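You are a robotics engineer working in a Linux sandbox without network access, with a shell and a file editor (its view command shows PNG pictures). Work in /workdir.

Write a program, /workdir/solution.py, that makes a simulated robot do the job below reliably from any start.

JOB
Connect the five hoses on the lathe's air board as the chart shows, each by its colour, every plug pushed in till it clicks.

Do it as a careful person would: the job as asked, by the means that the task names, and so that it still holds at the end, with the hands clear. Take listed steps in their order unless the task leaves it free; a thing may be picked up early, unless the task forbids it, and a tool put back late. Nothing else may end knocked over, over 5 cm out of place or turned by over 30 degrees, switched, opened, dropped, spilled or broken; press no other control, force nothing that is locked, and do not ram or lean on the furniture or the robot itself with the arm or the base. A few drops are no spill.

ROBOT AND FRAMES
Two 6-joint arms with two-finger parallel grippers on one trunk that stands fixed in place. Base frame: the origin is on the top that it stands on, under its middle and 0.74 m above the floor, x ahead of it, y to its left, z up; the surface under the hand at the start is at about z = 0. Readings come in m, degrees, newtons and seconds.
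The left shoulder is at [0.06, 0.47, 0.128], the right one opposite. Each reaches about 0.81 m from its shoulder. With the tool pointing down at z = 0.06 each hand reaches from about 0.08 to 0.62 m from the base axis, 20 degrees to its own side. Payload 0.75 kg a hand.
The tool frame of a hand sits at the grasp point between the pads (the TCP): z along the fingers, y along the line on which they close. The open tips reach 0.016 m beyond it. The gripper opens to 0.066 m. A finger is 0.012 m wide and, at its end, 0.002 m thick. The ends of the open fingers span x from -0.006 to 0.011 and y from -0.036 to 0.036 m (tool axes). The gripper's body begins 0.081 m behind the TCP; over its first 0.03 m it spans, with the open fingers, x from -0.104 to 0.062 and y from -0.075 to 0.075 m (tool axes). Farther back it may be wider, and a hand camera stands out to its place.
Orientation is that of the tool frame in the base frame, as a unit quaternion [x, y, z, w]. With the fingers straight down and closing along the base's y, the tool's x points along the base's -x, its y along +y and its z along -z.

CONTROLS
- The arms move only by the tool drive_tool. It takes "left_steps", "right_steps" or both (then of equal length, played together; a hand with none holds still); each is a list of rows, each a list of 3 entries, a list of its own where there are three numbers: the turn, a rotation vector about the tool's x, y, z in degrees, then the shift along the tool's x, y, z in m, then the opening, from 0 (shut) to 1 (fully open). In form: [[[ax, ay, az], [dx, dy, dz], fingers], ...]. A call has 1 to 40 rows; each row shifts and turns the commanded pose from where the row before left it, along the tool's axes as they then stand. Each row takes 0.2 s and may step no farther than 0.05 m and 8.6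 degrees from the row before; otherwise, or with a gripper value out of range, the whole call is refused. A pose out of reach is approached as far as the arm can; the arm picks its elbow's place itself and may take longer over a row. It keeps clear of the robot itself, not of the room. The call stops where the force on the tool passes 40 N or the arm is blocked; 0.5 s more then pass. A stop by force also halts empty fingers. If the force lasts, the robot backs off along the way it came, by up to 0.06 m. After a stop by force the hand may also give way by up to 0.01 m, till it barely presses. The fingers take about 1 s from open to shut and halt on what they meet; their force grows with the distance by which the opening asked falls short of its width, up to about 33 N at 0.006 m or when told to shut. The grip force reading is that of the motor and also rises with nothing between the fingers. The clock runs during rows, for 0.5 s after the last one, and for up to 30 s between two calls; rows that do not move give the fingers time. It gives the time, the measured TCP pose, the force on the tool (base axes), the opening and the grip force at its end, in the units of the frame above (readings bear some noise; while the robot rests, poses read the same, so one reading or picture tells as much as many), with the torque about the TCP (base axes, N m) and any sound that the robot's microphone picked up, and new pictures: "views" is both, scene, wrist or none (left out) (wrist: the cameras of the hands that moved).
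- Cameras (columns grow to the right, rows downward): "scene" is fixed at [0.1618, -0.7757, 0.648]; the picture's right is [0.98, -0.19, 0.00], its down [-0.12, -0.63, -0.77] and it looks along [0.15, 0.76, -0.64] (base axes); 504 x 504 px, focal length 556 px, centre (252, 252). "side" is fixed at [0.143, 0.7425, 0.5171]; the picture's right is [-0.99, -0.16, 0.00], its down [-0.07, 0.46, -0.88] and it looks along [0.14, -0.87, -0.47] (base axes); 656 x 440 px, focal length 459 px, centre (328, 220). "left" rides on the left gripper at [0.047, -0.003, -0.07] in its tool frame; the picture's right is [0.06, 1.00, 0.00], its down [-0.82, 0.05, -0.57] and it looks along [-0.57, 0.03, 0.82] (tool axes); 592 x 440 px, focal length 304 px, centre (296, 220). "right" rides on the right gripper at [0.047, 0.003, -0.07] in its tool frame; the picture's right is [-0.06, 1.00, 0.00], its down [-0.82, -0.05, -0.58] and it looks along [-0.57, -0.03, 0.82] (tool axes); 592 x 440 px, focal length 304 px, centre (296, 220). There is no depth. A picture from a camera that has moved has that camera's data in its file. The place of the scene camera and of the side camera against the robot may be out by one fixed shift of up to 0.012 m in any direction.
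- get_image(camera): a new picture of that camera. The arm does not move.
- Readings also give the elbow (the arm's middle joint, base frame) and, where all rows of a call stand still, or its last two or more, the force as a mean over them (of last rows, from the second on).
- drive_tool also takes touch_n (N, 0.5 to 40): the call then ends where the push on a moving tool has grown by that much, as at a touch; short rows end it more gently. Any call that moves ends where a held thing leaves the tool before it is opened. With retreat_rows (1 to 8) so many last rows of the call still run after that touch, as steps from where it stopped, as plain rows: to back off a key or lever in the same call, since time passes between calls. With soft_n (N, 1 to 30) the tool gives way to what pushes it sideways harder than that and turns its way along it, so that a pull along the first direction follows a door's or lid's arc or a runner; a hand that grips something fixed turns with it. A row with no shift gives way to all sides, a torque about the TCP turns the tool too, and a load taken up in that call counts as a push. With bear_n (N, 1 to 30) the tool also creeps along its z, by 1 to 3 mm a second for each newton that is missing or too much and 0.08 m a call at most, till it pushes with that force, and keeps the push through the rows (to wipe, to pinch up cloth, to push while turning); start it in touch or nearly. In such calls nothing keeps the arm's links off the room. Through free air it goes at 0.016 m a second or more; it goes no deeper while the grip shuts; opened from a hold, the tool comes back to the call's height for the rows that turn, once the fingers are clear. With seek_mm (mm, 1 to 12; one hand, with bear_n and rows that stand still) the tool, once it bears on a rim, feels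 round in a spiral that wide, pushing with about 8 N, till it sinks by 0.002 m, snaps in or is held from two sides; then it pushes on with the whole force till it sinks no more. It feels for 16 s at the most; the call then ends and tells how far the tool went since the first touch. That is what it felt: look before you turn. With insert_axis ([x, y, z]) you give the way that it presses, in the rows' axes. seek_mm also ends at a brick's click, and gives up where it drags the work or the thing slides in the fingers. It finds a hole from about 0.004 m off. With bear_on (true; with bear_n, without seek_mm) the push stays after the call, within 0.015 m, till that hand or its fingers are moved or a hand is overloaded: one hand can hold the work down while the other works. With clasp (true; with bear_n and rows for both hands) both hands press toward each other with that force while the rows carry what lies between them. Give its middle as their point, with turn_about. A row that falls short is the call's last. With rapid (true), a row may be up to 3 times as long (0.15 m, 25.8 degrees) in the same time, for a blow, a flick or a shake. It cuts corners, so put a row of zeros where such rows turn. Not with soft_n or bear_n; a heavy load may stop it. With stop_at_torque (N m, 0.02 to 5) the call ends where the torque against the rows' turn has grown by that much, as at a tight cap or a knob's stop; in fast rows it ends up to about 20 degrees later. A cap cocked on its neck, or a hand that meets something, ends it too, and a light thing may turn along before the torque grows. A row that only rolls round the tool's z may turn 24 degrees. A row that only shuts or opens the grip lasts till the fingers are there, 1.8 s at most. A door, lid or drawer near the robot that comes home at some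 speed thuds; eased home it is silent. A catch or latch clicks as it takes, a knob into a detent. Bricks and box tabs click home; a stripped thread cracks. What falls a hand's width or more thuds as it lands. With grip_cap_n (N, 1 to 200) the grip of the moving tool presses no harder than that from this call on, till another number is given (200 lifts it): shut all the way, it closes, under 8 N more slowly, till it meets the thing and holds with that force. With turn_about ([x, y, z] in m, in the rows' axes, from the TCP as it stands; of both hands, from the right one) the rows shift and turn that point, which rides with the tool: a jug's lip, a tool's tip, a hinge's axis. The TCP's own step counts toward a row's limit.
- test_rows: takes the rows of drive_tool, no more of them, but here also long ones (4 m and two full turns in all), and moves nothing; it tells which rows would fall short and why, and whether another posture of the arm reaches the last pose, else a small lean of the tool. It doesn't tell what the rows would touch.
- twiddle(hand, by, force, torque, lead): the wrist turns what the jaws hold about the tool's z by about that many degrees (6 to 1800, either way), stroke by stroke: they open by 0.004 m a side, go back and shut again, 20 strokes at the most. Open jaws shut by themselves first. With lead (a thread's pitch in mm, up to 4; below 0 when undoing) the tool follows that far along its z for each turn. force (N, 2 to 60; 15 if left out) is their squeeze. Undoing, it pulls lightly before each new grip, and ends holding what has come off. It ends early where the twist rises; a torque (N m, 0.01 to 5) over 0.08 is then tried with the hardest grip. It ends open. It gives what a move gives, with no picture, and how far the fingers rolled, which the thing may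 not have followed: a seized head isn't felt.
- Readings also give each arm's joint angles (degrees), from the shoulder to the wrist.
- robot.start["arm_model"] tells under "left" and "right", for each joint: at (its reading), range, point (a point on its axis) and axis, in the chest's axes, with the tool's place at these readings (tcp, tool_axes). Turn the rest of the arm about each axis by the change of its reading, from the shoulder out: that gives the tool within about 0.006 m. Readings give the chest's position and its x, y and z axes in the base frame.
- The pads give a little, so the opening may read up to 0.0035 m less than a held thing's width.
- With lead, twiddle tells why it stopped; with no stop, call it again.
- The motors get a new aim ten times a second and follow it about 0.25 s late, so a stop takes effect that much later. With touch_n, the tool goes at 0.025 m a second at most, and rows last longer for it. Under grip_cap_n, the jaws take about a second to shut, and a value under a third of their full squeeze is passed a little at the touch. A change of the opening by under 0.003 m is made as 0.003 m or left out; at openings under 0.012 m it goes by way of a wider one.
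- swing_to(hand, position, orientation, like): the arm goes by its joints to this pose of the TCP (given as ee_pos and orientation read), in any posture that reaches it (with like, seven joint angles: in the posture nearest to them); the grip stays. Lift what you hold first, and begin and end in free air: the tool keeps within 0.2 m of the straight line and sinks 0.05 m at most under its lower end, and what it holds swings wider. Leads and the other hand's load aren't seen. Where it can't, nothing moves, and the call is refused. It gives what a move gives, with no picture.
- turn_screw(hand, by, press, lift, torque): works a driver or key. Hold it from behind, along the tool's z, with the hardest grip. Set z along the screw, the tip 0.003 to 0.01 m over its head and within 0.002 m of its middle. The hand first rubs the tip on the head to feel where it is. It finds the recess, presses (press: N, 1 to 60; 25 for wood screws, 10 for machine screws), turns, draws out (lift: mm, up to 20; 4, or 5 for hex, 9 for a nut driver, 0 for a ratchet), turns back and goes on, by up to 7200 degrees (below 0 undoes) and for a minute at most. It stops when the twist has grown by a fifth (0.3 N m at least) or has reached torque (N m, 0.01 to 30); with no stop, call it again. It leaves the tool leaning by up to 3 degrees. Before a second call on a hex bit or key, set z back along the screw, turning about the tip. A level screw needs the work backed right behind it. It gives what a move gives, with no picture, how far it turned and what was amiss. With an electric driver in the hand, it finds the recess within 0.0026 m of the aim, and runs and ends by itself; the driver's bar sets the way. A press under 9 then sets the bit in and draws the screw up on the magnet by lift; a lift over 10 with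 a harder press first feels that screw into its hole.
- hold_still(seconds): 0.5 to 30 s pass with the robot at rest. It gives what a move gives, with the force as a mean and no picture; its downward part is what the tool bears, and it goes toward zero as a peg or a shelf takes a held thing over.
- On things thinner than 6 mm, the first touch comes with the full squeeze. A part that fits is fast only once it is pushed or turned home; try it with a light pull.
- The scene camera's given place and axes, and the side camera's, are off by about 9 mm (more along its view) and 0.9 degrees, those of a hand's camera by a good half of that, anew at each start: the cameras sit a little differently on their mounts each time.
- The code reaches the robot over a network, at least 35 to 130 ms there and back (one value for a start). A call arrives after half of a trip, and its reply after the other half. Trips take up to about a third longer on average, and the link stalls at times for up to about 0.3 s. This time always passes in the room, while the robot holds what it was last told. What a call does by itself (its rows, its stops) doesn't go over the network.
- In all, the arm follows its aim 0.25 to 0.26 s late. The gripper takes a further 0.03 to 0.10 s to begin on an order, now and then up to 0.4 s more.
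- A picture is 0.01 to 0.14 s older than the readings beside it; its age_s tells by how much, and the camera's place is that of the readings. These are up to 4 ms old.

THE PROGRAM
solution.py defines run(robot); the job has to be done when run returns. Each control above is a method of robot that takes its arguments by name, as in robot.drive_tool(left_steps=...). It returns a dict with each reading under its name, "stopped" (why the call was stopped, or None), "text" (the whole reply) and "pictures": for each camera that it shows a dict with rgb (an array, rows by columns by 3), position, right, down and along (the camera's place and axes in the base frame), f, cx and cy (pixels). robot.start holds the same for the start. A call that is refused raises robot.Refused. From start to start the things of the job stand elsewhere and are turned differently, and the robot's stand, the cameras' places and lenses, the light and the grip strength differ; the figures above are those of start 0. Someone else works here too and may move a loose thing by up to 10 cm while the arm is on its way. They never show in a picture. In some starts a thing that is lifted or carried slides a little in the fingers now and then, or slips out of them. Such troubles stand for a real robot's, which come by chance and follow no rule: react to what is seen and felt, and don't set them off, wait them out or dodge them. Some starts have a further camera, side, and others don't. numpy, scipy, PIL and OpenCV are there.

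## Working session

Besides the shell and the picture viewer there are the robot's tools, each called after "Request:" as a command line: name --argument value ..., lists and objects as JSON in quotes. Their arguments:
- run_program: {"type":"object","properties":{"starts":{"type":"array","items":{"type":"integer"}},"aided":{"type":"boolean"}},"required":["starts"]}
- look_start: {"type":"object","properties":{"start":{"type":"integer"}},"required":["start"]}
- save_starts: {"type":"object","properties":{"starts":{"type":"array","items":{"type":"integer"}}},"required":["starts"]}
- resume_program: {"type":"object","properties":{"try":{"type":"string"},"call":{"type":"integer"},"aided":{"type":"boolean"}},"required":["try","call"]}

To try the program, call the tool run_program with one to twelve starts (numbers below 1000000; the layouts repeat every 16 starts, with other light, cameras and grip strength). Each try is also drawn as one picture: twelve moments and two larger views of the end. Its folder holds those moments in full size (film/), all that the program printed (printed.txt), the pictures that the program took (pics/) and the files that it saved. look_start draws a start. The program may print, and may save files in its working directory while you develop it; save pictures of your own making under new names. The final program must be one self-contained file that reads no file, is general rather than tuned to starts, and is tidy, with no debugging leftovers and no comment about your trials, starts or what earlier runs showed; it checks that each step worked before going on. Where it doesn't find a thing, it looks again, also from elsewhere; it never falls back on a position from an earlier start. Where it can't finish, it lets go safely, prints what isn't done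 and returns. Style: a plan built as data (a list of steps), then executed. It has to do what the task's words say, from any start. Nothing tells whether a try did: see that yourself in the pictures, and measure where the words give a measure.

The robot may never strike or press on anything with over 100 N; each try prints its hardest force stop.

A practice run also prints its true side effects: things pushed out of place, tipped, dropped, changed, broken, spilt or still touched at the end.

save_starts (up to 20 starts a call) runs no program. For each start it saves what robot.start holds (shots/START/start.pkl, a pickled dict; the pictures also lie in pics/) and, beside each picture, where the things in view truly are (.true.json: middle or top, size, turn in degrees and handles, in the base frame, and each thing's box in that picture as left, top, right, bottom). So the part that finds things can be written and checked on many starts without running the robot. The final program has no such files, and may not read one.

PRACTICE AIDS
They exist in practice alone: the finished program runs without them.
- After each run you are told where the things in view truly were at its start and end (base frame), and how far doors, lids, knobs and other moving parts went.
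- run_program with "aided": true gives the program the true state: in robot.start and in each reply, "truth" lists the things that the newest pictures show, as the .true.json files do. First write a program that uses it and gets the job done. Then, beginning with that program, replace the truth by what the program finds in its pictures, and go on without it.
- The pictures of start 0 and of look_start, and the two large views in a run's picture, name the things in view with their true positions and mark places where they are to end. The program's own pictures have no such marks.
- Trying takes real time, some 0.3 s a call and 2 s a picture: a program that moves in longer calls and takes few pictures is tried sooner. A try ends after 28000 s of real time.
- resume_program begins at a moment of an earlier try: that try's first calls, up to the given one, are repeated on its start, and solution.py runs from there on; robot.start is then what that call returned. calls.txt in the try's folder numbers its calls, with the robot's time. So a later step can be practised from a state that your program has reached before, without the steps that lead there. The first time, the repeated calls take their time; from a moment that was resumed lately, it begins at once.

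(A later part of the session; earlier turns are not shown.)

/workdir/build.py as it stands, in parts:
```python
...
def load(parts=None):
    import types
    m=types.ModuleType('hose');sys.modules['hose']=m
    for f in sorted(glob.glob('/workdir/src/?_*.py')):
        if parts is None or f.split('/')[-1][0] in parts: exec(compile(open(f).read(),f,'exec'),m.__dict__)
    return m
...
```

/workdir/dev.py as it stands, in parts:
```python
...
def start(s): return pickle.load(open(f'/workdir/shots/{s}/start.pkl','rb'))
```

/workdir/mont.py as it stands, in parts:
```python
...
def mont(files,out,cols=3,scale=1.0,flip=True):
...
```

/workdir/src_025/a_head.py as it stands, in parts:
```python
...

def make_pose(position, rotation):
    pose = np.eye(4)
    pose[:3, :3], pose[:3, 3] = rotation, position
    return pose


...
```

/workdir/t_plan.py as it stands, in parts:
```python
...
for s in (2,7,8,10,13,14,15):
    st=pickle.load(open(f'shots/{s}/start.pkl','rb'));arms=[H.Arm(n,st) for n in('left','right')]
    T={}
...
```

```bash
cd /workdir && sed -n 1,290p src/h_job.py
```

```text
# ---------------------------------------------------------------- doing it

TRAVEL_HEIGHT = 0.21
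SLEEVE_GAPS = (0.0115, 0.016)  # what the opening reads with a sleeve in the fingers
HOME_DEPTHS = (0.0093, 0.0114)  # seen less deep than the first, a stem is not latched; deeper than the second, it is
FORCE_LIMIT = 36  # newtons as read, the joints' friction included
FIRM, GENTLE = 36, 14  # the most newtons for a stem that is in its hole, and for one that may be on the rim
FEED, FEED_STIFFNESS = 0.00125, 2300  # a step of a push, and the newtons that a metre of lag is turned into
RIM = -0.0005  # the depth at which a tip is seen to meet a port's face
AIM_OFFSETS = np.array([[0, 0, 0.3], [0, 1.3, 0], [0, -1.3, 0], [0, 0, 1.3], [0, 0, -1.3], [0, 0, 0]]) / 1000


def log(*words):
    pass


class Job:
    """The steps of the job, and what is known so far."""

    def __init__(self, robot):
        self.drive = Drive(robot)
        self.arms = self.drive.arms
        self.calibration = Calibration(self.arms, self.drive.pictures)
        self.gains = {}
        self.plugged = set()
        self.clicked = set()  # ports whose plug was heard to click
        self.secure = set()  # ports whose plug was seen home, with nothing carried since
        self.history = []  # the tasks that have been begun
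        self.bench = None

    @property
    def board(self):
        return self.calibration.board()

    def tool(self, arm):
        return self.calibration.tool(arm)

    def try_move(self, routes, **options):
        """Take arms through true poses ({arm: poses}); returns why they stopped short, if they did."""
        return self.drive.move({arm: [self.calibration.reading(arm, pose) for pose in poses]
                                for arm, poses in routes.items()}, **options)

    def move(self, routes, **options):
        trouble = self.try_move(routes, **options)
        if trouble:
            raise Setback(f"the arm stopped short: {trouble}")

    def creep(self, arm, pose):
        """Go slowly to a pose at which the tool may touch something, making up for what it falls short."""
        goal = pose
        for _ in range(3):
            self.try_move({arm: [goal]}, stride=0.008, look=False, free=False)
            miss = (pose - self.tool(arm))[:3, 3]
            log("down", -miss, arm.force)
            if abs(miss[2]) < 0.003 or arm.force[2] > 13:
                return
            goal = shifted(goal, miss)

    def view(self, arm, needed=1):
        """The hand camera's latest picture; the open ports in it refine the calibration."""
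        self.calibration.new_picture()
        view = View(self.drive.pictures[arm.name], self.calibration.camera(arm), self.gains[arm])
        found = hexagons(view, self.board, PORT_Z * Z, (0.35, 0.02 if needed == 1 else 0.06), 0.0008)
        ports = self.calibration.take_ports(arm, view, found, needed, self.plugged)
        return view, ports

    def above(self, arm):
        """A pose straight above the tool from which it can travel."""
        tool = self.tool(arm)
        return next((pose for pose in (shifted(tool, max(0, height - tool[2, 3]) * Z)
                                       for height in np.arange(TRAVEL_HEIGHT, 0.1, -0.02))
                     if arm.margin(pose) > 0), shifted(tool, 0.05 * Z))

    def parked(self, arm):
        return make_pose([0.25, 0.42 * arm.side, 0.25], attitude(0, 0))

    def station(self, arm, x, y, z, tilt):
        return make_pose([x, y * arm.side - 0.035, z], attitude(0, tilt * DEG))

    def find_board(self):
        """Balance the cameras' colours, find the fingertips in them, and find the board."""
        looks = []
        for station in ((0.17, 0.235, 0.22, -25), (0.17, 0.15, 0.22, -5), (0.17, 0.235, 0.22, 8)):
            self.try_move({arm: [self.station(arm, *station)] for arm in self.arms})
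            looks.append({arm: (self.drive.pictures[arm.name], arm.pose) for arm in self.arms})
        for arm in self.arms:
            pictures = [look[arm][0] for look in looks]
            self.gains[arm] = bench_gain([View(picture, camera_pose(picture)) for picture in pictures])
            views = [View(picture, camera_pose(picture), self.gains[arm]) for picture in pictures]
            self.calibration.take_fingertips(arm, views)
        views = [View(picture, camera_pose(picture), self.gains[arm])
                 for look in looks[1:] for arm, (picture, _) in look.items()]

        def evidence(x):
            return sum(match - 0.7 for view in views
                       for match, _ in hexagons(view, make_pose(x * X, np.eye(3)), PORT_Z * Z, (0.45, 0.06), 0.0015))

        self.calibration.state[:2] = max(np.arange(0.26, 0.58, 0.02), key=evidence), -0.05
        unsure = set(self.arms)
        for y, tilt in ((0.235, 8), (0.15, 8), (0.2, 18), (0.28, 0)):
            self.try_move({arm: [self.station(arm, self.board[0, 3] - 0.26, y, 0.2, tilt)] for arm in self.arms})
            unsure -= {arm for arm in self.arms[::-1] if self.view(arm, 4 if arm in unsure else 1)[1]}
            if not unsure and y < 0.2:
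                return
        if unsure:
            raise Setback("the board was not found")

    def survey(self, thorough=False):
        """Look over the bench with both hands; a thorough survey also looks from other places."""
        face = self.board[0, 3]
        stations = [(face - 0.17, 0.235, 0.22, 16), (face - 0.17, 0.235, 0.25, -8), (face - 0.15, 0.235, 0.25, -34)]
        if thorough:
            stations += [(face - 0.15, 0.15, 0.2, -20), (face - 0.1, 0.15, 0.2, 0), (face - 0.1, 0.36, 0.2, 0),
                         (face - 0.1, 0.36, 0.22, -25)]
        views = []
        for station in stations:
            for arm in self.arms:
                arm.opening = MAX_GAP
            self.try_move({arm: [self.above(arm)] * bool(self.tool(arm)[2, 3] < 0.18) + [self.station(arm, *station)]
                           for arm in self.arms})
            views += [self.view(arm)[0] for arm in self.arms]
        self.bench = Bench(self.board, self.plugged)
        for view in views:
            self.bench.take_in(view)

    def make_way(self, arm):
        """The route that parks the other arm."""
        idle = next(other for other in self.arms if other is not arm)
        far = np.linalg.norm((self.tool(idle) - self.parked(idle))[:3, 3]) > 0.03
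        return {idle: [self.parked(idle)]} if far else {}

    def approach(self, task):
        """Come down over the plug in steps, finding it anew at each."""
        arm = task.arm
        arm.opening = 0.045
        for attempt in range(3):
            hover = hover_pose(self.bench, task)
            self.move({arm: [shifted(hover, 0.06 * Z)] * (attempt == 0) + [hover], **self.make_way(arm)})
            near = Bench(self.board, self.plugged)
            near.take_in(self.view(arm)[0])
            seen = min(near.loose(task.colour), default=None,
                       key=lambda plug: np.linalg.norm(plug.tip - task.plug.tip))
            if seen is None or np.linalg.norm(seen.tip - task.plug.tip) > 0.025:
                raise Setback(f"the {task.colour} plug is no longer where it was seen")
            moved, task.plug = np.linalg.norm(seen.tip - task.plug.tip), seen
            log("hover", moved, seen.centre, seen.axis, seen.match, near.room(seen))
            if moved < 0.012:
                break
        arm.opening = min(opening_for(near.room(task.plug)), 0.032 - 0.02 * abs(task.lean))

    def grasp(self, task):
        """Look once more from close by, go down to the bench and close the fingers on the sleeve."""
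        arm = task.arm
        for _ in range(3):
            pose = grasp_pose(task.plug, task.tilt, task.lean)
            self.move({arm: [shifted(pose, 0.028 * Z)]}, stride=0.02)
            seen = refit_lying(self.view(arm)[0], task.plug)
            log("close", seen.centre, seen.axis, seen.match)
            if seen.match < 0.8 * GOOD_MATCH:
                raise Setback(f"the {task.colour} plug is no longer under the hand")
            moved, task.plug = np.linalg.norm(seen.tip - task.plug.tip), seen
            if moved < 0.004:
                break
        pose = grasp_pose(task.plug, task.tilt, task.lean)
        lowest = apply(pose, gripper_points(arm.opening))[:, 2].min()
        pose = shifted(pose, min(0, lowest + 0.0005) * pose[:3, 2])
        self.move({arm: [shifted(pose, 0.012 * Z)]}, stride=0.008, look=False)
        self.creep(arm, pose)
        self.close_on_sleeve(task)

    def close_on_sleeve(self, task):
        if self.drive.grip(task.arm, 0):
            self.drive.grip(task.arm, 0)
        if not SLEEVE_GAPS[0] < task.arm.gap < SLEEVE_GAPS[1]:
            raise Setback(f"the fingers did not close on the {task.colour} sleeve")
        task.held = as_grasped(task.colour, task.tilt)

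    def set_aside(self, task):
        """Draw the plug towards the open middle of the bench and lay it down there."""
        self.secure.clear()
        plug = task.plug
        shift = np.array([self.board[0, 3] - 0.15, np.clip(plug.centre[1], -0.33, 0.3), SLEEVE_RADIUS]) - plug.centre
        there = replace(plug, centre=plug.centre + shift * min(1, 0.11 / np.linalg.norm(shift)))
        down = grasp_pose(there, task.tilt, task.lean / 2)
        route = [shifted(self.tool(task.arm), 0.015 * Z), shifted(down, 0.025 * Z), shifted(down, 0.005 * Z)]
        self.move({task.arm: route}, stride=0.015, look=False)
        self.let_go(task)

    def straddle(self, task, distance):
        """Bring the open fingers down on either side of a plug that is in a port."""
        task.arm.opening = 0.028
        pose = self.at_port(task, distance)
        self.move({task.arm: [shifted(pose, -0.03 * pose[:3, 2])]}, stride=0.01, look=False)
        self.creep(task.arm, pose)

    def take_at_port(self, task, depth):
        """Close the fingers on the sleeve of a plug that is in a port; it droops if it is not far in."""
        droop = 14 * DEG * ramp(depth, 0.008, 0)
        task.held = as_grasped(task.colour, task.tilt + droop / 2)
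        task.held.centre -= (0.003 + droop * TIP) * Z
        self.straddle(task, -max(depth, 0.003))
        self.close_on_sleeve(task)
        task.held = as_grasped(task.colour, task.tilt - droop / 2)
        task.held.centre -= 0.003 * Z

    def unplug(self, task):
        """Take a plug by its sleeve and pull it out of its port."""
        self.take_at_port(task, self.look_at_port(task))
        self.clicked.discard(task.port)
        self.drive.clicked = False
        self.feed(task.arm, self.tool(task.arm), -1, 0.009)
        self.move({task.arm: [self.at_port(task, 0.04)]}, stride=0.008, look=False)
        self.plugged.discard(task.port)

    def check_grip(self, task):
        if task.arm.gap < SLEEVE_GAPS[0]:
            raise Setback(f"the {task.colour} plug has slipped out of the fingers")

    def look_at_held(self, task):
        """Find the plug in the fingers; returns the ports that show beside it."""
        arm = task.arm
        self.check_grip(task)
        _, ports = self.view(arm)
        view = View(self.drive.pictures[arm.name], self.calibration.mount(arm), self.gains[arm], shaded=True)
        for widen in (1, 2.5):
            spread = np.array([0.003 * widen, 0.0006, 0.002 * widen, 0, 3 * DEG * widen, 1.5 * DEG])
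            across = np.cross(task.held.axis, Y)
            held = fit_plug(view, task.held, spread, np.array([task.held.axis, Y, across]).T, rounds=12, count=200)
            if held.match > GOOD_MATCH:
                break
        log("held", held.centre, held.axis, held.match, arm.gap, ports)
        if held.match < 0.7 * GOOD_MATCH:
            raise Setback(f"the {task.colour} plug is not seen in the fingers")
        task.held = held
        return ports

    def at_port(self, task, distance):
        return port_pose(self.board, task.port, task.held, task.port_lean, distance)

    def look_pose(self, task):
        """Before the port, so that the camera sees it between the fingers."""
        pose = self.at_port(task, LOOK_DISTANCE)
        return shifted(pose, pose[:3, 1] * 0.6 * self.calibration.mount(task.arm)[1, 3])

    def lift(self, task):
        """Lift the plug and draw it clear of the board."""
        self.secure.clear()
        self.move({task.arm: lifting_route(self.board, self.tool(task.arm))}, stride=0.03, look=False)
        self.check_grip(task)

    def hang(self, task):
        """Hold the plug high till the hose hangs still, so that it will lie straight behind it."""
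        self.move({task.arm: [hanging_pose(self.board, task.port, task.tilt, task.lay_yaw)]}, stride=0.025, look=False)
        self.drive.wait(2)
        self.check_grip(task)

    def carry(self, task):
        """Bring the plug before its port."""
        self.move({task.arm: [arrival_pose(self.board, task)]}, stride=0.03)
        self.look_at_held(task)

    def align(self, task):
        """Look at plug and port together until a further look changes nothing."""
        arm = task.arm
        for _ in range(5):
            if arm.margin(self.at_port(task, -SEAT_DEPTH)) < 0 or np.abs(task.held.centre - HELD_AT).max() > 0.014:
                raise Setback(f"the {task.colour} plug sits badly in the fingers")
            self.move({arm: [self.look_pose(task)]}, stride=0.015)
            ports = self.look_at_held(task)
            off = np.linalg.norm(apply(self.look_pose(task), task.held.tip) - apply(self.tool(arm), task.held.tip))
            log("align", off)
            if task.port in ports and off < 0.003:
                return
        if task.port not in ports:
            raise Setback(f"port {task.port} cannot be seen")

    def tip_offset(self, task):
        """The held plug's tip, from the port, in the board's axes."""
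        tip = apply(self.calibration.tool_in_picture(task.arm), task.held.tip)
        return apply(np.linalg.inv(self.board), tip) - PORT_POINTS[task.port]

    def insert(self, task):
        """Push the plug into its port, and see that it is in there if no click was heard."""
        self.drive.clicked = False
        for _ in range(3):
            self.align(task)
            self.enter(task)
            if self.drive.clicked:
```

```bash
cd /workdir && sed -n 291,530p src/h_job.py
```

```text
                return
            self.drive.relax(task.arm, look=True)
            self.look_at_held(task)
            log("seen", self.tip_offset(task))
            if self.tip_offset(task)[0] > 0.003:
                return
            self.try_move({task.arm: [shifted(self.tool(task.arm), -0.015 * X)]}, stride=0.008, look=False, free=False)
        raise Setback(f"the {task.colour} plug does not enter port {task.port}")

    def enter(self, task):
        """Feed the plug into its port; where it meets the rim instead, draw back and try a little to one side.

        A picture tells least about distances along the line of sight, and the touch on the rim makes up for that.
        """
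        arm = task.arm
        at_face = self.at_port(task, 0) @ np.linalg.inv(nudge(self.calibration.state[self.calibration.PICTURE]))
        sight = self.calibration.port(task.port) - self.calibration.camera(arm)[:3, 3]
        aside = np.zeros(3)
        for offset in AIM_OFFSETS:
            for distance in (0.014, 0.008):
                self.try_move({arm: [shifted(at_face, aside - distance * X)]}, stride=0.008, look=False)
            if self.feed(arm, shifted(at_face, aside), 1, SEAT_DEPTH + 0.004, held=True):
                return
            touch = (self.tool(arm) - at_face)[0, 3] - RIM
            aside = sight / sight[0] * np.clip(touch, -0.004, 0.004) + offset
            log("rim", touch, aside)

    def feed(self, arm, line, way, end, held=False):
        """Feed the tool along the ports' axis through the pose `line`, inwards (1) or outwards (-1), up to `end`.

        Whatever the tool lags behind is turned into a straight push, which grows till a plug clicks.
        A plug that is `held` is left to the hole to guide. Returns False if it was stopped at the rim.
        """
        way = way * self.board[:3, 0]
        fed, steer, relief = (self.tool(arm) - line)[:3, 3] @ way, np.zeros(3), np.zeros(3)
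        while not self.drive.clicked:
            off = (self.tool(arm) - line)[:3, 3]
            gone = off @ way
            force = max(0, fed - gone) * FEED_STIFFNESS
            log("feed", float(force), arm.force, off, arm.gap)
            if held and gone < 0.002 and force > GENTLE:
                return False
            if gone > end or force > FIRM or np.linalg.norm(arm.force) > FORCE_LIMIT:
                break
            if not held or gone < -0.0025:
                steer = np.clip(steer - 0.6 * (off - gone * way), -0.004, 0.004)
            if force > 12:
                relief += 0.3 * (arm.force - (arm.force @ way) * way)
            pose = self.calibration.reading(arm, shifted(line, (min(fed, gone) + FEED) * way + steer))
            fed += FEED
            if self.drive.push(arm, pose, way, force * way + relief):
                log("STOP")
                break
        log("fed", self.drive.clicked, arm.force, (self.tool(arm) - line)[:3, 3])
        self.drive.relax(arm)
        return True

    def release(self, task):
        """Open the fingers and draw them off the plug."""
        self.drive.grip(task.arm, 0.028)
        tool = self.tool(task.arm)
        self.move({task.arm: [shifted(tool, -0.03 * tool[:3, 2])]}, stride=0.015, look=False)

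    def look_at_port(self, task):
        """See from above how deep a port's plug is in it."""
        arm, port = task.arm, PORT_POINTS[task.port]
        arm.opening = MAX_GAP
        if self.make_way(arm):
            self.try_move(self.make_way(arm), look=False)
        self.plugged.add(task.port)
        for back, tilt in ((0.04, 8), (0.06, 18), (0.03, 3)):
            pose = self.board @ make_pose(port + [-back, 0, 0.06], attitude(0, tilt * DEG, task.port_lean))
            self.try_move({arm: [pose]}, stride=0.025)
            view, _ = self.view(arm)
            found = hexagons(view, self.board, port, (0.004, 0.004), 0.0004, plugged=True)
            board = self.board @ make_pose(found[0][1] if found else port, np.eye(3))
            guess = Plug(task.colour, (0.009 - TIP) * X, X).moved(board)
            plug = fit_plug(view, guess, np.array([0.003, 0.0005, 0.0002, 0, 1 * DEG, 2 * DEG]), guess.frame, rounds=12)
            depth = apply(np.linalg.inv(board), plug.centre)[0] + TIP
            log("depth", task.port, depth, plug.match, [(m, p - port) for m, p in found[:1]])
            if plug.match > 0.8 * GOOD_MATCH:
                return depth
        self.plugged.discard(task.port)
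        self.clicked.discard(task.port)
        raise Setback(f"port {task.port} is empty")

    def make_sure(self, task):
        """Check that a plug is home, and press it there if not.

        It counts as home if it was heard to click and is still seen to be in,
        or if it is seen to be right in and two more presses have changed nothing.
        """
        presses = [self.press_shoulder, self.press_sleeve] * 2
        for count in range(len(presses) + 1):
            if self.drive.clicked:
                self.clicked.add(task.port)
                self.drive.clicked = False
            depth = self.look_at_port(task)
            if depth > HOME_DEPTHS[0] and task.port in self.clicked or depth > HOME_DEPTHS[1] and count >= 2:
                self.secure.add(task.port)
                return
            if count == len(presses) or depth < 0.004:
                break
            presses[count](task, depth)
            self.release(task)
        raise Setback(f"the plug in port {task.port} does not go home")

    def press_sleeve(self, task, depth):
        """Take a new hold on the sleeve and push."""
        self.take_at_port(task, depth)
        log("regrip")
        self.feed(task.arm, self.tool(task.arm), 1, SEAT_DEPTH + 0.004 - depth)

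    def press_shoulder(self, task, depth):
        """Close the fingers loosely behind the sleeve, their edges upright, and push on its shoulder."""
        task.held = as_grasped(task.colour, 15 * DEG)
        task.held.centre += 0.019 * task.held.axis - 0.004 * Z
        self.straddle(task, 0.004 - depth)
        self.drive.grip(task.arm, 0.0095)
        log("shoulder", [15])
        self.feed(task.arm, self.at_port(task, -depth), 1, SEAT_DEPTH + 0.005 - depth)

    def let_go(self, task):
        """Lay down whatever the hand holds, unless that is in a port, and lift the hand clear."""
        arm = task.arm
        tool = self.tool(arm)
        x, _, z = apply(np.linalg.inv(self.board), tool[:3, 3])
        if arm.opening == 0 and arm.gap > 0.003 and z > 0.035 and (x < -0.04 or z > 0.08):
            over = shifted(tool, min(0, -0.15 - x) * X)
            self.try_move({arm: [over, shifted(over, (0.024 - z) * Z)]}, stride=0.02, look=False, free=False)
        self.drive.grip(arm, max(arm.opening, 0.028))
        tool = self.tool(arm)
        self.try_move({arm: [shifted(tool, max(0.02, 0.1 - tool[2, 3]) * Z)]}, stride=0.02, look=False, free=False)

    def withdraw(self):
        """Take both hands up and out of the way."""
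        self.try_move({arm: [self.above(arm), self.parked(arm)] for arm in self.arms}, look=False, free=False)

    def can_do(self, task):
        poses = outline(self.bench, task) if task.plug else []
        fine = not poses or self.drive.reaches(task.arm, [self.calibration.reading(task.arm, pose) for pose in poses])
        if not fine:
            log("rejected", task.arm.name, task.port, task.plug.centre, task.tilt / DEG, task.lean / DEG)
        return fine

    def next_task(self):
        """The best thing to do next with the hoses as they lie; None if no plug can be taken."""
        for thorough in (False, True):
            self.survey(thorough)
            tasks = ranked_tasks(self.bench, self.arms, self.plugged, self.history)
            log("bench", [(p.colour, p.centre, round(p.yaw / DEG), p.match, self.bench.room(p)) for p in self.bench.plugs])
            task = next(filter(self.can_do, tasks[:80]), None)
            if task and task.plug:
                break
        if task:
            self.history.append(task)
            log("task", task.arm.name, task.port, task.plug.centre if task.plug else np.zeros(3), task.tilt / DEG, task.lean / DEG, task.port_lean / DEG, task.cost, None if task.lay_yaw is None else task.lay_yaw / DEG, 'shift' * task.only_shift)
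        return task

    def task_at(self, port):
        return cheapest(port_task(self.board, arm, port) for arm in self.arms)


# ---------------------------------------------------------------- the plan

TAKE = [Job.approach, Job.grasp]
PLUG_IN = [Job.carry, Job.insert, Job.release, Job.make_sure]
PLANS = {
    "first end": TAKE + [Job.lift, Job.hang] + PLUG_IN,
    "second end": TAKE + [Job.lift] + PLUG_IN,
    "shift": TAKE + [Job.set_aside],
    "lay anew": [Job.unplug, Job.lift, Job.hang] + PLUG_IN,
    "plug anew": [Job.unplug] + PLUG_IN,
    "inspect": [Job.make_sure],
}
AT_THE_PORT = (Job.unplug, Job.insert, Job.release)
MAX_ROUNDS = 36


def plan_for(task):
    if task.plug is None:
        return "lay anew"
    return "shift" if task.only_shift else "second end" if task.lay_yaw is None else "first end"


def failing_step(job, task, steps):
    """Do steps one after the other, up to the first that fails."""
    for step in steps:
        try:
            step(job, task)
        except Setback as setback:
            log("SETBACK", setback)
            return step
    return None


def carry_out(job, task, plan):
    """Do a plan; after a setback, let go and see what state the port is in."""
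    failed = failing_step(job, task, PLANS[plan])
    if failed:
        failing_step(job, task, [Job.let_go] + [Job.look_at_port] * (failed in AT_THE_PORT))


def settle(job, port):
    """See to it that the plug in a port is home, plugging it anew if pressing does not help."""
    for plan in ("inspect", "plug anew"):
        if port in job.plugged - job.secure:
            log("verify", port, 0)
            carry_out(job, job.task_at(port), plan)


def connect_all(job):
    fruitless = 0
    for _ in range(MAX_ROUNDS):
        task = job.next_task() if len(job.plugged) < len(PORT_Y) else None
        if task:
            carry_out(job, task, plan_for(task))
            settle(job, task.port)
            continue
        for port in PORT_Y:
            settle(job, port)
        fruitless += 1
        if len(job.secure) == len(PORT_Y) or fruitless > 3:
            return


def run(robot):
    job = Job(robot)
    try:
        job.find_board()
        connect_all(job)
    except (Setback, robot.Refused) as reason:
        print("Stopped:", reason)
    job.withdraw()
    log("left", PORT_Y.keys() - job.secure)
    for colour, ports in CHART.items():
        if not job.secure.issuperset(ports):
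            print(f"Not done: the {colour} hose from {ports[0]} to {ports[1]}.")
```

```bash
cd /workdir && ls runs | tail -8 && ls runs/027_start12 runs/027_start12/film | head -50 && cat runs/027_start12/printed.txt | head; cat mk.py build.py
```

```text
026_start5
026_start6
026_start7
027_start10
027_start11
027_start12
027_start8
portviews.pkl
runs/027_start12:
calls.txt
film
film.png
log.pkl
o.txt
pics
printed.txt
solution.py
src.py

runs/027_start12/film:
00_0s.png
01_29s.png
02_65s.png
03_96s.png
04_121s.png
05_154s.png
06_217s.png
07_270s.png
08_338s.png
09_418s.png
10_571s.png
11_644s.png
"""solution.py = the src parts + a recorder that writes o.txt, log.pkl (needs no other file)"""
import build,sys,re
dev=open('/workdir/devrun.py').read()
rec=open('/workdir/build.py').read();rec=rec[rec.index('class Recorder'):]
extra=''.join(open(f).read() for f in sys.argv[1:])
src=build.source()
tail='\n\n'+rec+dev[dev.index('def fmt'):dev.index('def readlog')].replace('build.','')+'''
import pickle,traceback
'''+extra+'''
plain_run=run
def run(robot):
    global log
    R=Rec(robot);out=open('o.txt','w');open('src.py','w').write(SOURCE)
    def log(*w): print(len(R.log)-1,*map(fmt,w),file=out,flush=True)
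    try: plain_run(R)
    except Exception: traceback.print_exc(file=out);out.flush();raise
    finally: R.save()
SOURCE='''+repr(src+extra)+'\n'
open('/workdir/solution.py','w').write(src+tail);compile(src+tail,'s','exec')
import glob,sys
def source(parts=None):
    return ''.join(open(f).read() for f in sorted(glob.glob('/workdir/src/?_*.py')) if parts is None or f.split('/')[-1][0] in parts)
def load(parts=None):
    import types
    m=types.ModuleType('hose');sys.modules['hose']=m
    for f in sorted(glob.glob('/workdir/src/?_*.py')):
        if parts is None or f.split('/')[-1][0] in parts: exec(compile(open(f).read(),f,'exec'),m.__dict__)
    return m
class Recorder:
    """wraps the robot, keeps every call and reply"""
    def __init__(s,robot,replay=()):
        s.robot=robot;s.log=[];s.replay=list(replay)
        s.start=s.replay.pop(0)[2] if s.replay else robot.start
        s.Refused=getattr(robot,'Refused',RuntimeError); s.log.append(('start',{},s.start))
    def __getattr__(s,name):
        def call(**k):
            if s.replay: n,_,r=s.replay.pop(0); assert n==name,(n,name)
            else: r=getattr(s.robot,name)(**k)
            s.log.append((name,k,r));return r
        return call
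    def save(s):
        import pickle;pickle.dump(s.log,open('log.pkl','wb'))
```

View /workdir/runs/027_start12/film.png

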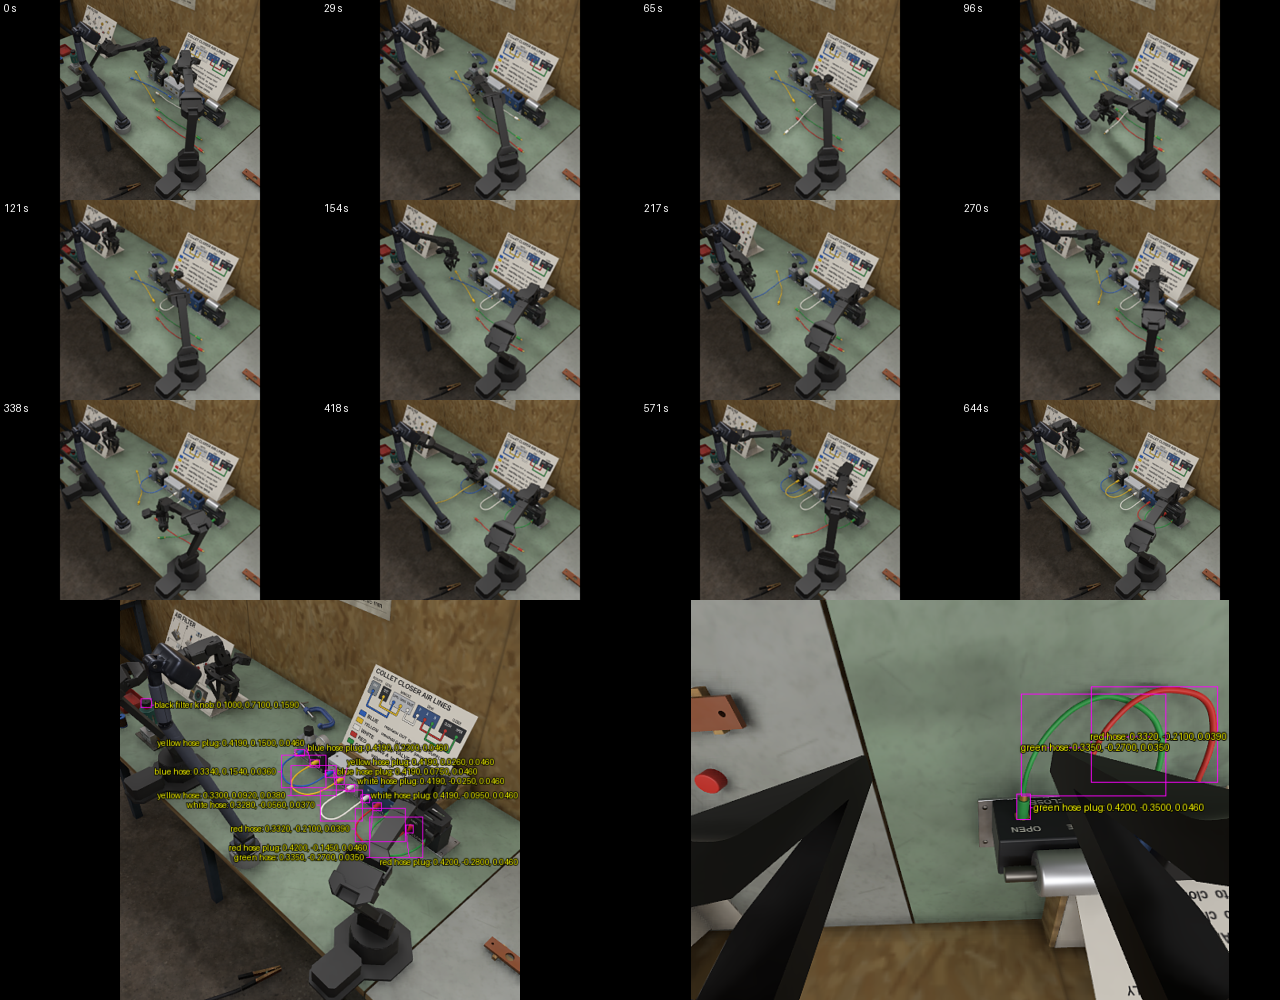

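```bash
cd /workdir && ls shots | tr '\n' ' '; ls shots/0 shots/0/pics; cat shots/3/pics/*scene.true.json | head -c 3000; cat show.py
```

```text
0 1 10 11 12 13 14 15 16 17 18 19 2 20 21 22 23 24 25 26 27 28 29 3 30 31 34 4 41 5 50 57 6 7 8 9 shots/0:
pics
start.pkl

shots/0/pics:
000_left.json
000_left.png
000_left.true.json
000_right.json
000_right.png
000_right.true.json
000_scene.json
000_scene.png
000_scene.true.json
000_side.json
000_side.png
000_side.true.json
{"time_s": 0.0, "things": [{"name": "blue hose", "centre": [0.201, 0.141, 0.004], "corners": [[0.167, -0.005, 0.007], [0.167, -0.005, 0.007], [0.234, 0.287, 0.007], [0.234, 0.287, 0.007]], "top_z": 0.007, "box": [283, 267, 293, 372]}, {"name": "blue hose plug", "centre": [0.238, 0.308, 0.007], "size": [0.015, 0.015, 0.046], "yaw": -140.0, "tilt": 90, "foot_top_z": [0.0, 0.015], "box": [280, 372, 287, 392]}, {"name": "blue hose plug", "centre": [0.162, -0.026, 0.007], "size": [0.015, 0.015, 0.046], "yaw": -127.0, "tilt": 90, "foot_top_z": [0.0, 0.015], "box": [289, 252, 295, 268]}, {"name": "yellow hose", "centre": [0.371, 0.041, 0.004], "corners": [[0.365, -0.109, 0.007], [0.365, -0.109, 0.007], [0.378, 0.191, 0.007], [0.378, 0.191, 0.007]], "top_z": 0.007, "box": [210, 243, 219, 343]}, {"name": "yellow hose plug", "centre": [0.379, 0.212, 0.007], "size": [0.015, 0.015, 0.046], "yaw": -123.0, "tilt": 90, "foot_top_z": [0.0, 0.015], "box": [215, 343, 222, 362]}, {"name": "yellow hose plug", "centre": [0.364, -0.13, 0.007], "size": [0.015, 0.015, 0.046], "yaw": -127.0, "tilt": 90, "foot_top_z": [0.0, 0.015], "box": [207, 229, 213, 244]}, {"name": "white hose", "centre": [0.315, -0.05, 0.004], "corners": [[0.304, -0.199, 0.007], [0.304, -0.199, 0.007], [0.326, 0.1, 0.007], [0.326, 0.1, 0.007]], "top_z": 0.007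, "box": [229, 214, 237, 308]}, {"name": "white hose plug", "centre": [0.327, 0.121, 0.007], "size": [0.015, 0.015, 0.046], "yaw": -128.0, "tilt": 90, "foot_top_z": [0.0, 0.015], "box": [232, 308, 239, 325]}, {"name": "white hose plug", "centre": [0.302, -0.22, 0.007], "size": [0.015, 0.015, 0.046], "yaw": -126.0, "tilt": 90, "foot_top_z": [0.0, 0.015], "box": [227, 201, 233, 215]}, {"name": "red hose", "centre": [0.227, -0.269, 0.004], "corners": [[0.22, -0.419, 0.007], [0.22, -0.419, 0.007], [0.233, -0.119, 0.007], [0.233, -0.119, 0.007]], "top_z": 0.007}, {"name": "red hose plug", "centre": [0.234, -0.098, 0.007], "size": [0.015, 0.015, 0.046], "yaw": -131.0, "tilt": 90, "foot_top_z": [0.0, 0.015], "box": [258, 238, 264, 248]}, {"name": "red hose plug", "centre": [0.22, -0.44, 0.007], "size": [0.015, 0.015, 0.046], "yaw": -121.0, "tilt": 90, "foot_top_z": [0.0, 0.015], "box": [246, 141, 252, 153]}, {"name": "green hose", "centre": [0.306, -0.319, 0.004], "corners": [[0.278, -0.172, 0.007], [0.333, -0.467, 0.007], [0.333, -0.467, 0.007], [0.278, -0.172, 0.007]], "top_z": 0.007, "box": [209, 144, 229, 189]}, {"name": "green hose plug", "centre": [0.274, -0.151, 0.007], "size": [0.015, 0.015, 0.046], "yaw": -113.0, "tilt": 90, "foot_top_z": [0.0, 0.015]}, {"name": "green hose plug", "centre": [0.337, -0.487, 0.007], "size": [0.015, 0.015, 0.046], "yaw": -111.0, "tilt": 90, "foot_top_z": [0.0, 0.015], "box": [204, 134, 211, 146]}, {"name": "hose chart", "centre": [0.644, -0.06, 0.193], "size": [0.42, 0.193, 0.265], "yaw": -90.0, "tilt": 0, "foot_top_z": [0.06, 0.325], "box": [48, 123, 142, 337]}]}"""python3 show.py run cols scale call[l|r][:x0,y0,x1,y1] ... -> v/t.png (pictures turned upright)"""
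import sys,devrun,cv2,numpy as np,mont,glob
def pics(L,spec):
    crop=None
    if ':' in spec: spec,c=spec.split(':');crop=list(map(int,c.split(',')))
    side={'l':['left'],'r':['right']}.get(spec[-1],['left','right']);i=int(spec.rstrip('lr'))
    out=[]
    for s in side:
        p=L[i][2]['pictures'].get(s)
        if p is None: continue
        im=np.ascontiguousarray(p['rgb'][::-1,::-1,::-1])
        if crop: im=np.ascontiguousarray(im[crop[1]:crop[3],crop[0]:crop[2]])
        out.append((f'{i}{s[0]}',im))
    return out
if __name__=='__main__':
    ims=[];sc=float(sys.argv[2]);L=None
    for a in sys.argv[3:]:
        if '_start' in a: L=devrun.readlog(f'/workdir/runs/{a}/log.pkl');continue
        for n,im in pics(L,a):
            im=cv2.resize(im,None,fx=sc,fy=sc,interpolation=cv2.INTER_AREA if sc<1 else cv2.INTER_CUBIC)
            cv2.putText(im,n,(4,16),0,.5,(255,0,255),1);ims.append(im)
    mont.mont(ims,'/workdir/v/t.png',int(sys.argv[1]),1.0)
```

```bash
cd /workdir && cat > t_chart.py <<'E'
import pickle,json,numpy as np,cv2,mont,glob
ims=[]
for s in list(range(16))+[20,34,41,57]:
    S=pickle.load(open(f'shots/{s}/start.pkl','rb'))
    best=None
    for cam in S['pictures']:
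        T=json.load(open(f'shots/{s}/pics/000_{cam}.true.json'))
        c=[t for t in T['things'] if t['name']=='hose chart' and 'box' in t]
        if not c: continue
        c=np.array(c[0]['centre']);p=S['pictures'][cam]
        R=np.array([p['right'],p['down'],p['along']]).T
        up=np.array([0.45,0,0.89]);u,v=np.meshgrid(np.linspace(.22,-.22,400),np.linspace(.16,-.14,270))
        P=c+np.array([-0.02,0,0])+u[...,None]*np.array([0,1,0])+v[...,None]*up
        L=(P-p['position'])@R;px=L[...,:2]/L[...,2:]*p['f']+[p['cx'],p['cy']]
        inside=((px[...,0]>0)&(px[...,0]<p['rgb'].shape[1])&(px[...,1]>0)&(px[...,1]<p['rgb'].shape[0])).mean()
        area=np.abs(np.cross(px[0,-1]-px[0,0],px[-1,0]-px[0,0]))*inside**4
        if best is None or area>best[0]: best=(area,cv2.remap(p['rgb'][...,::-1].copy(),px.astype(np.float32),None,cv2.INTER_CUBIC),cam)
    if best:
        im=best[1];cv2.putText(im,f'{s} {best[2]}',(4,16),0,.6,(255,0,255),2);ims.append(im)
mont.mont(ims,'/workdir/v/t.png',4,1.0)
E
python3 t_chart.py 2>&1 | tail -3
```

```text
/workdir/t_chart.py:16: DeprecationWarning: Arrays of 2-dimensional vectors are deprecated. Use arrays of 3-dimensional vectors instead. (deprecated in NumPy 2.0)
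  area=np.abs(np.cross(px[0,-1]-px[0,0],px[-1,0]-px[0,0]))*inside**4
```

View /workdir/v/t.png

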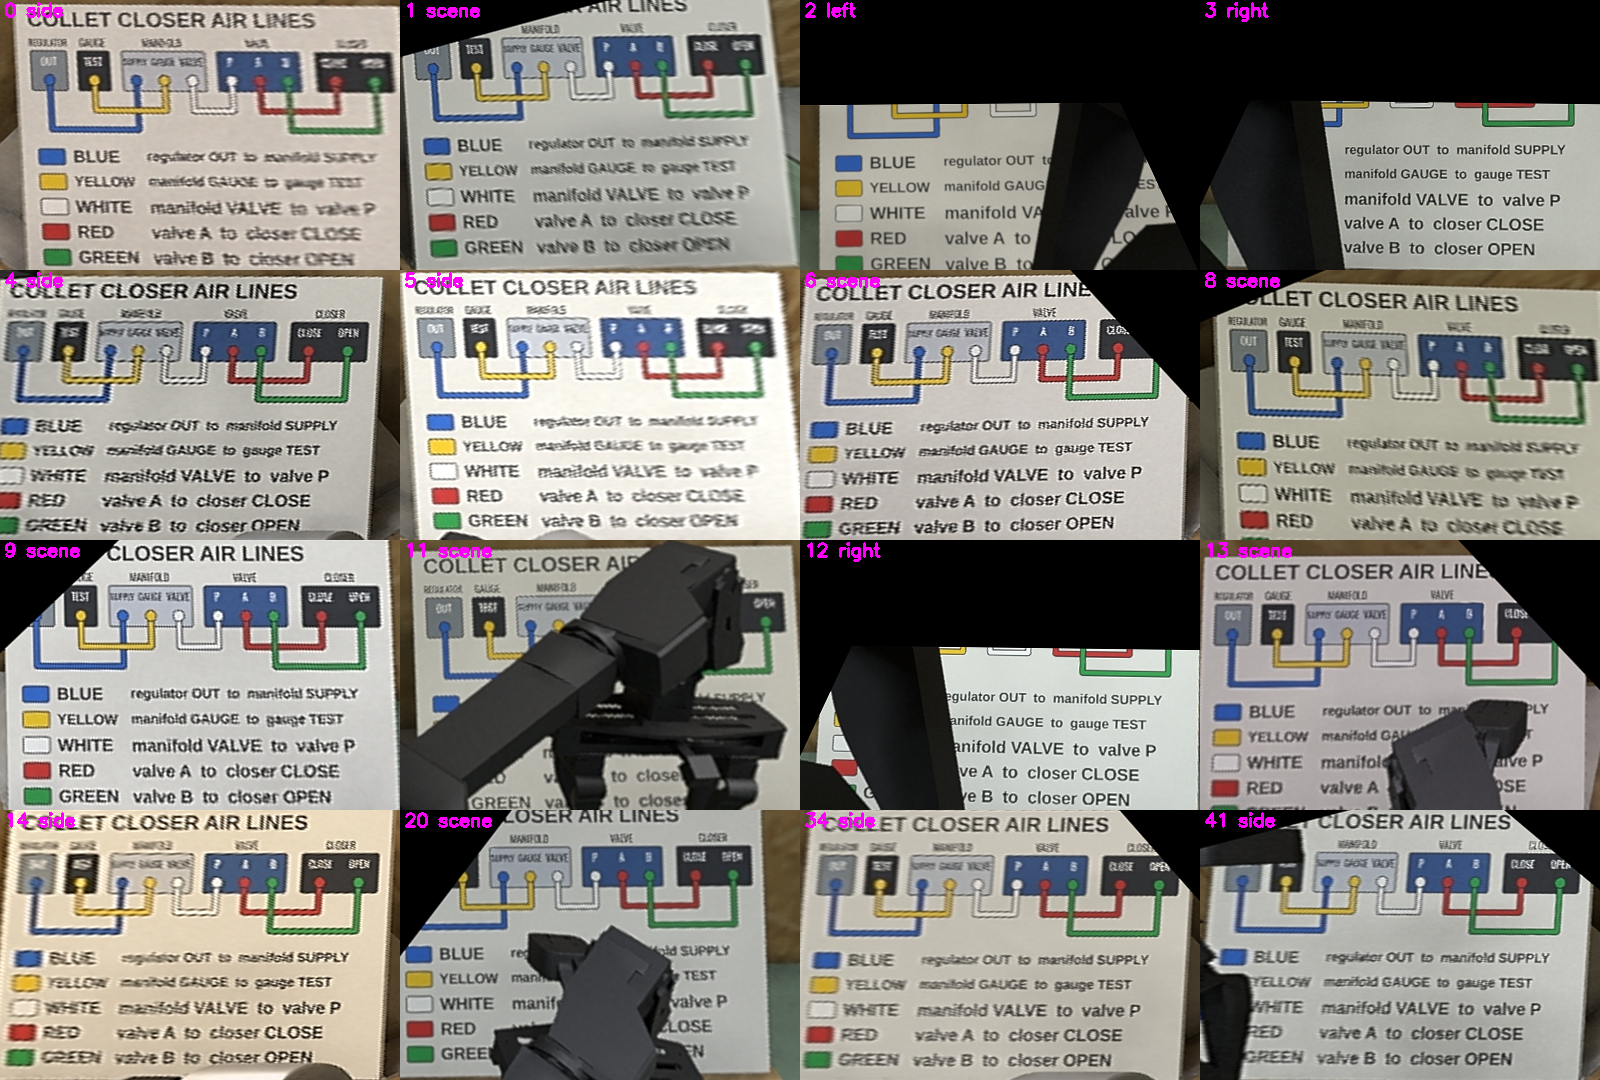

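```bash
cd /workdir && cp -r src src_027 && python3 mk.py
```

```text
(no output)
```

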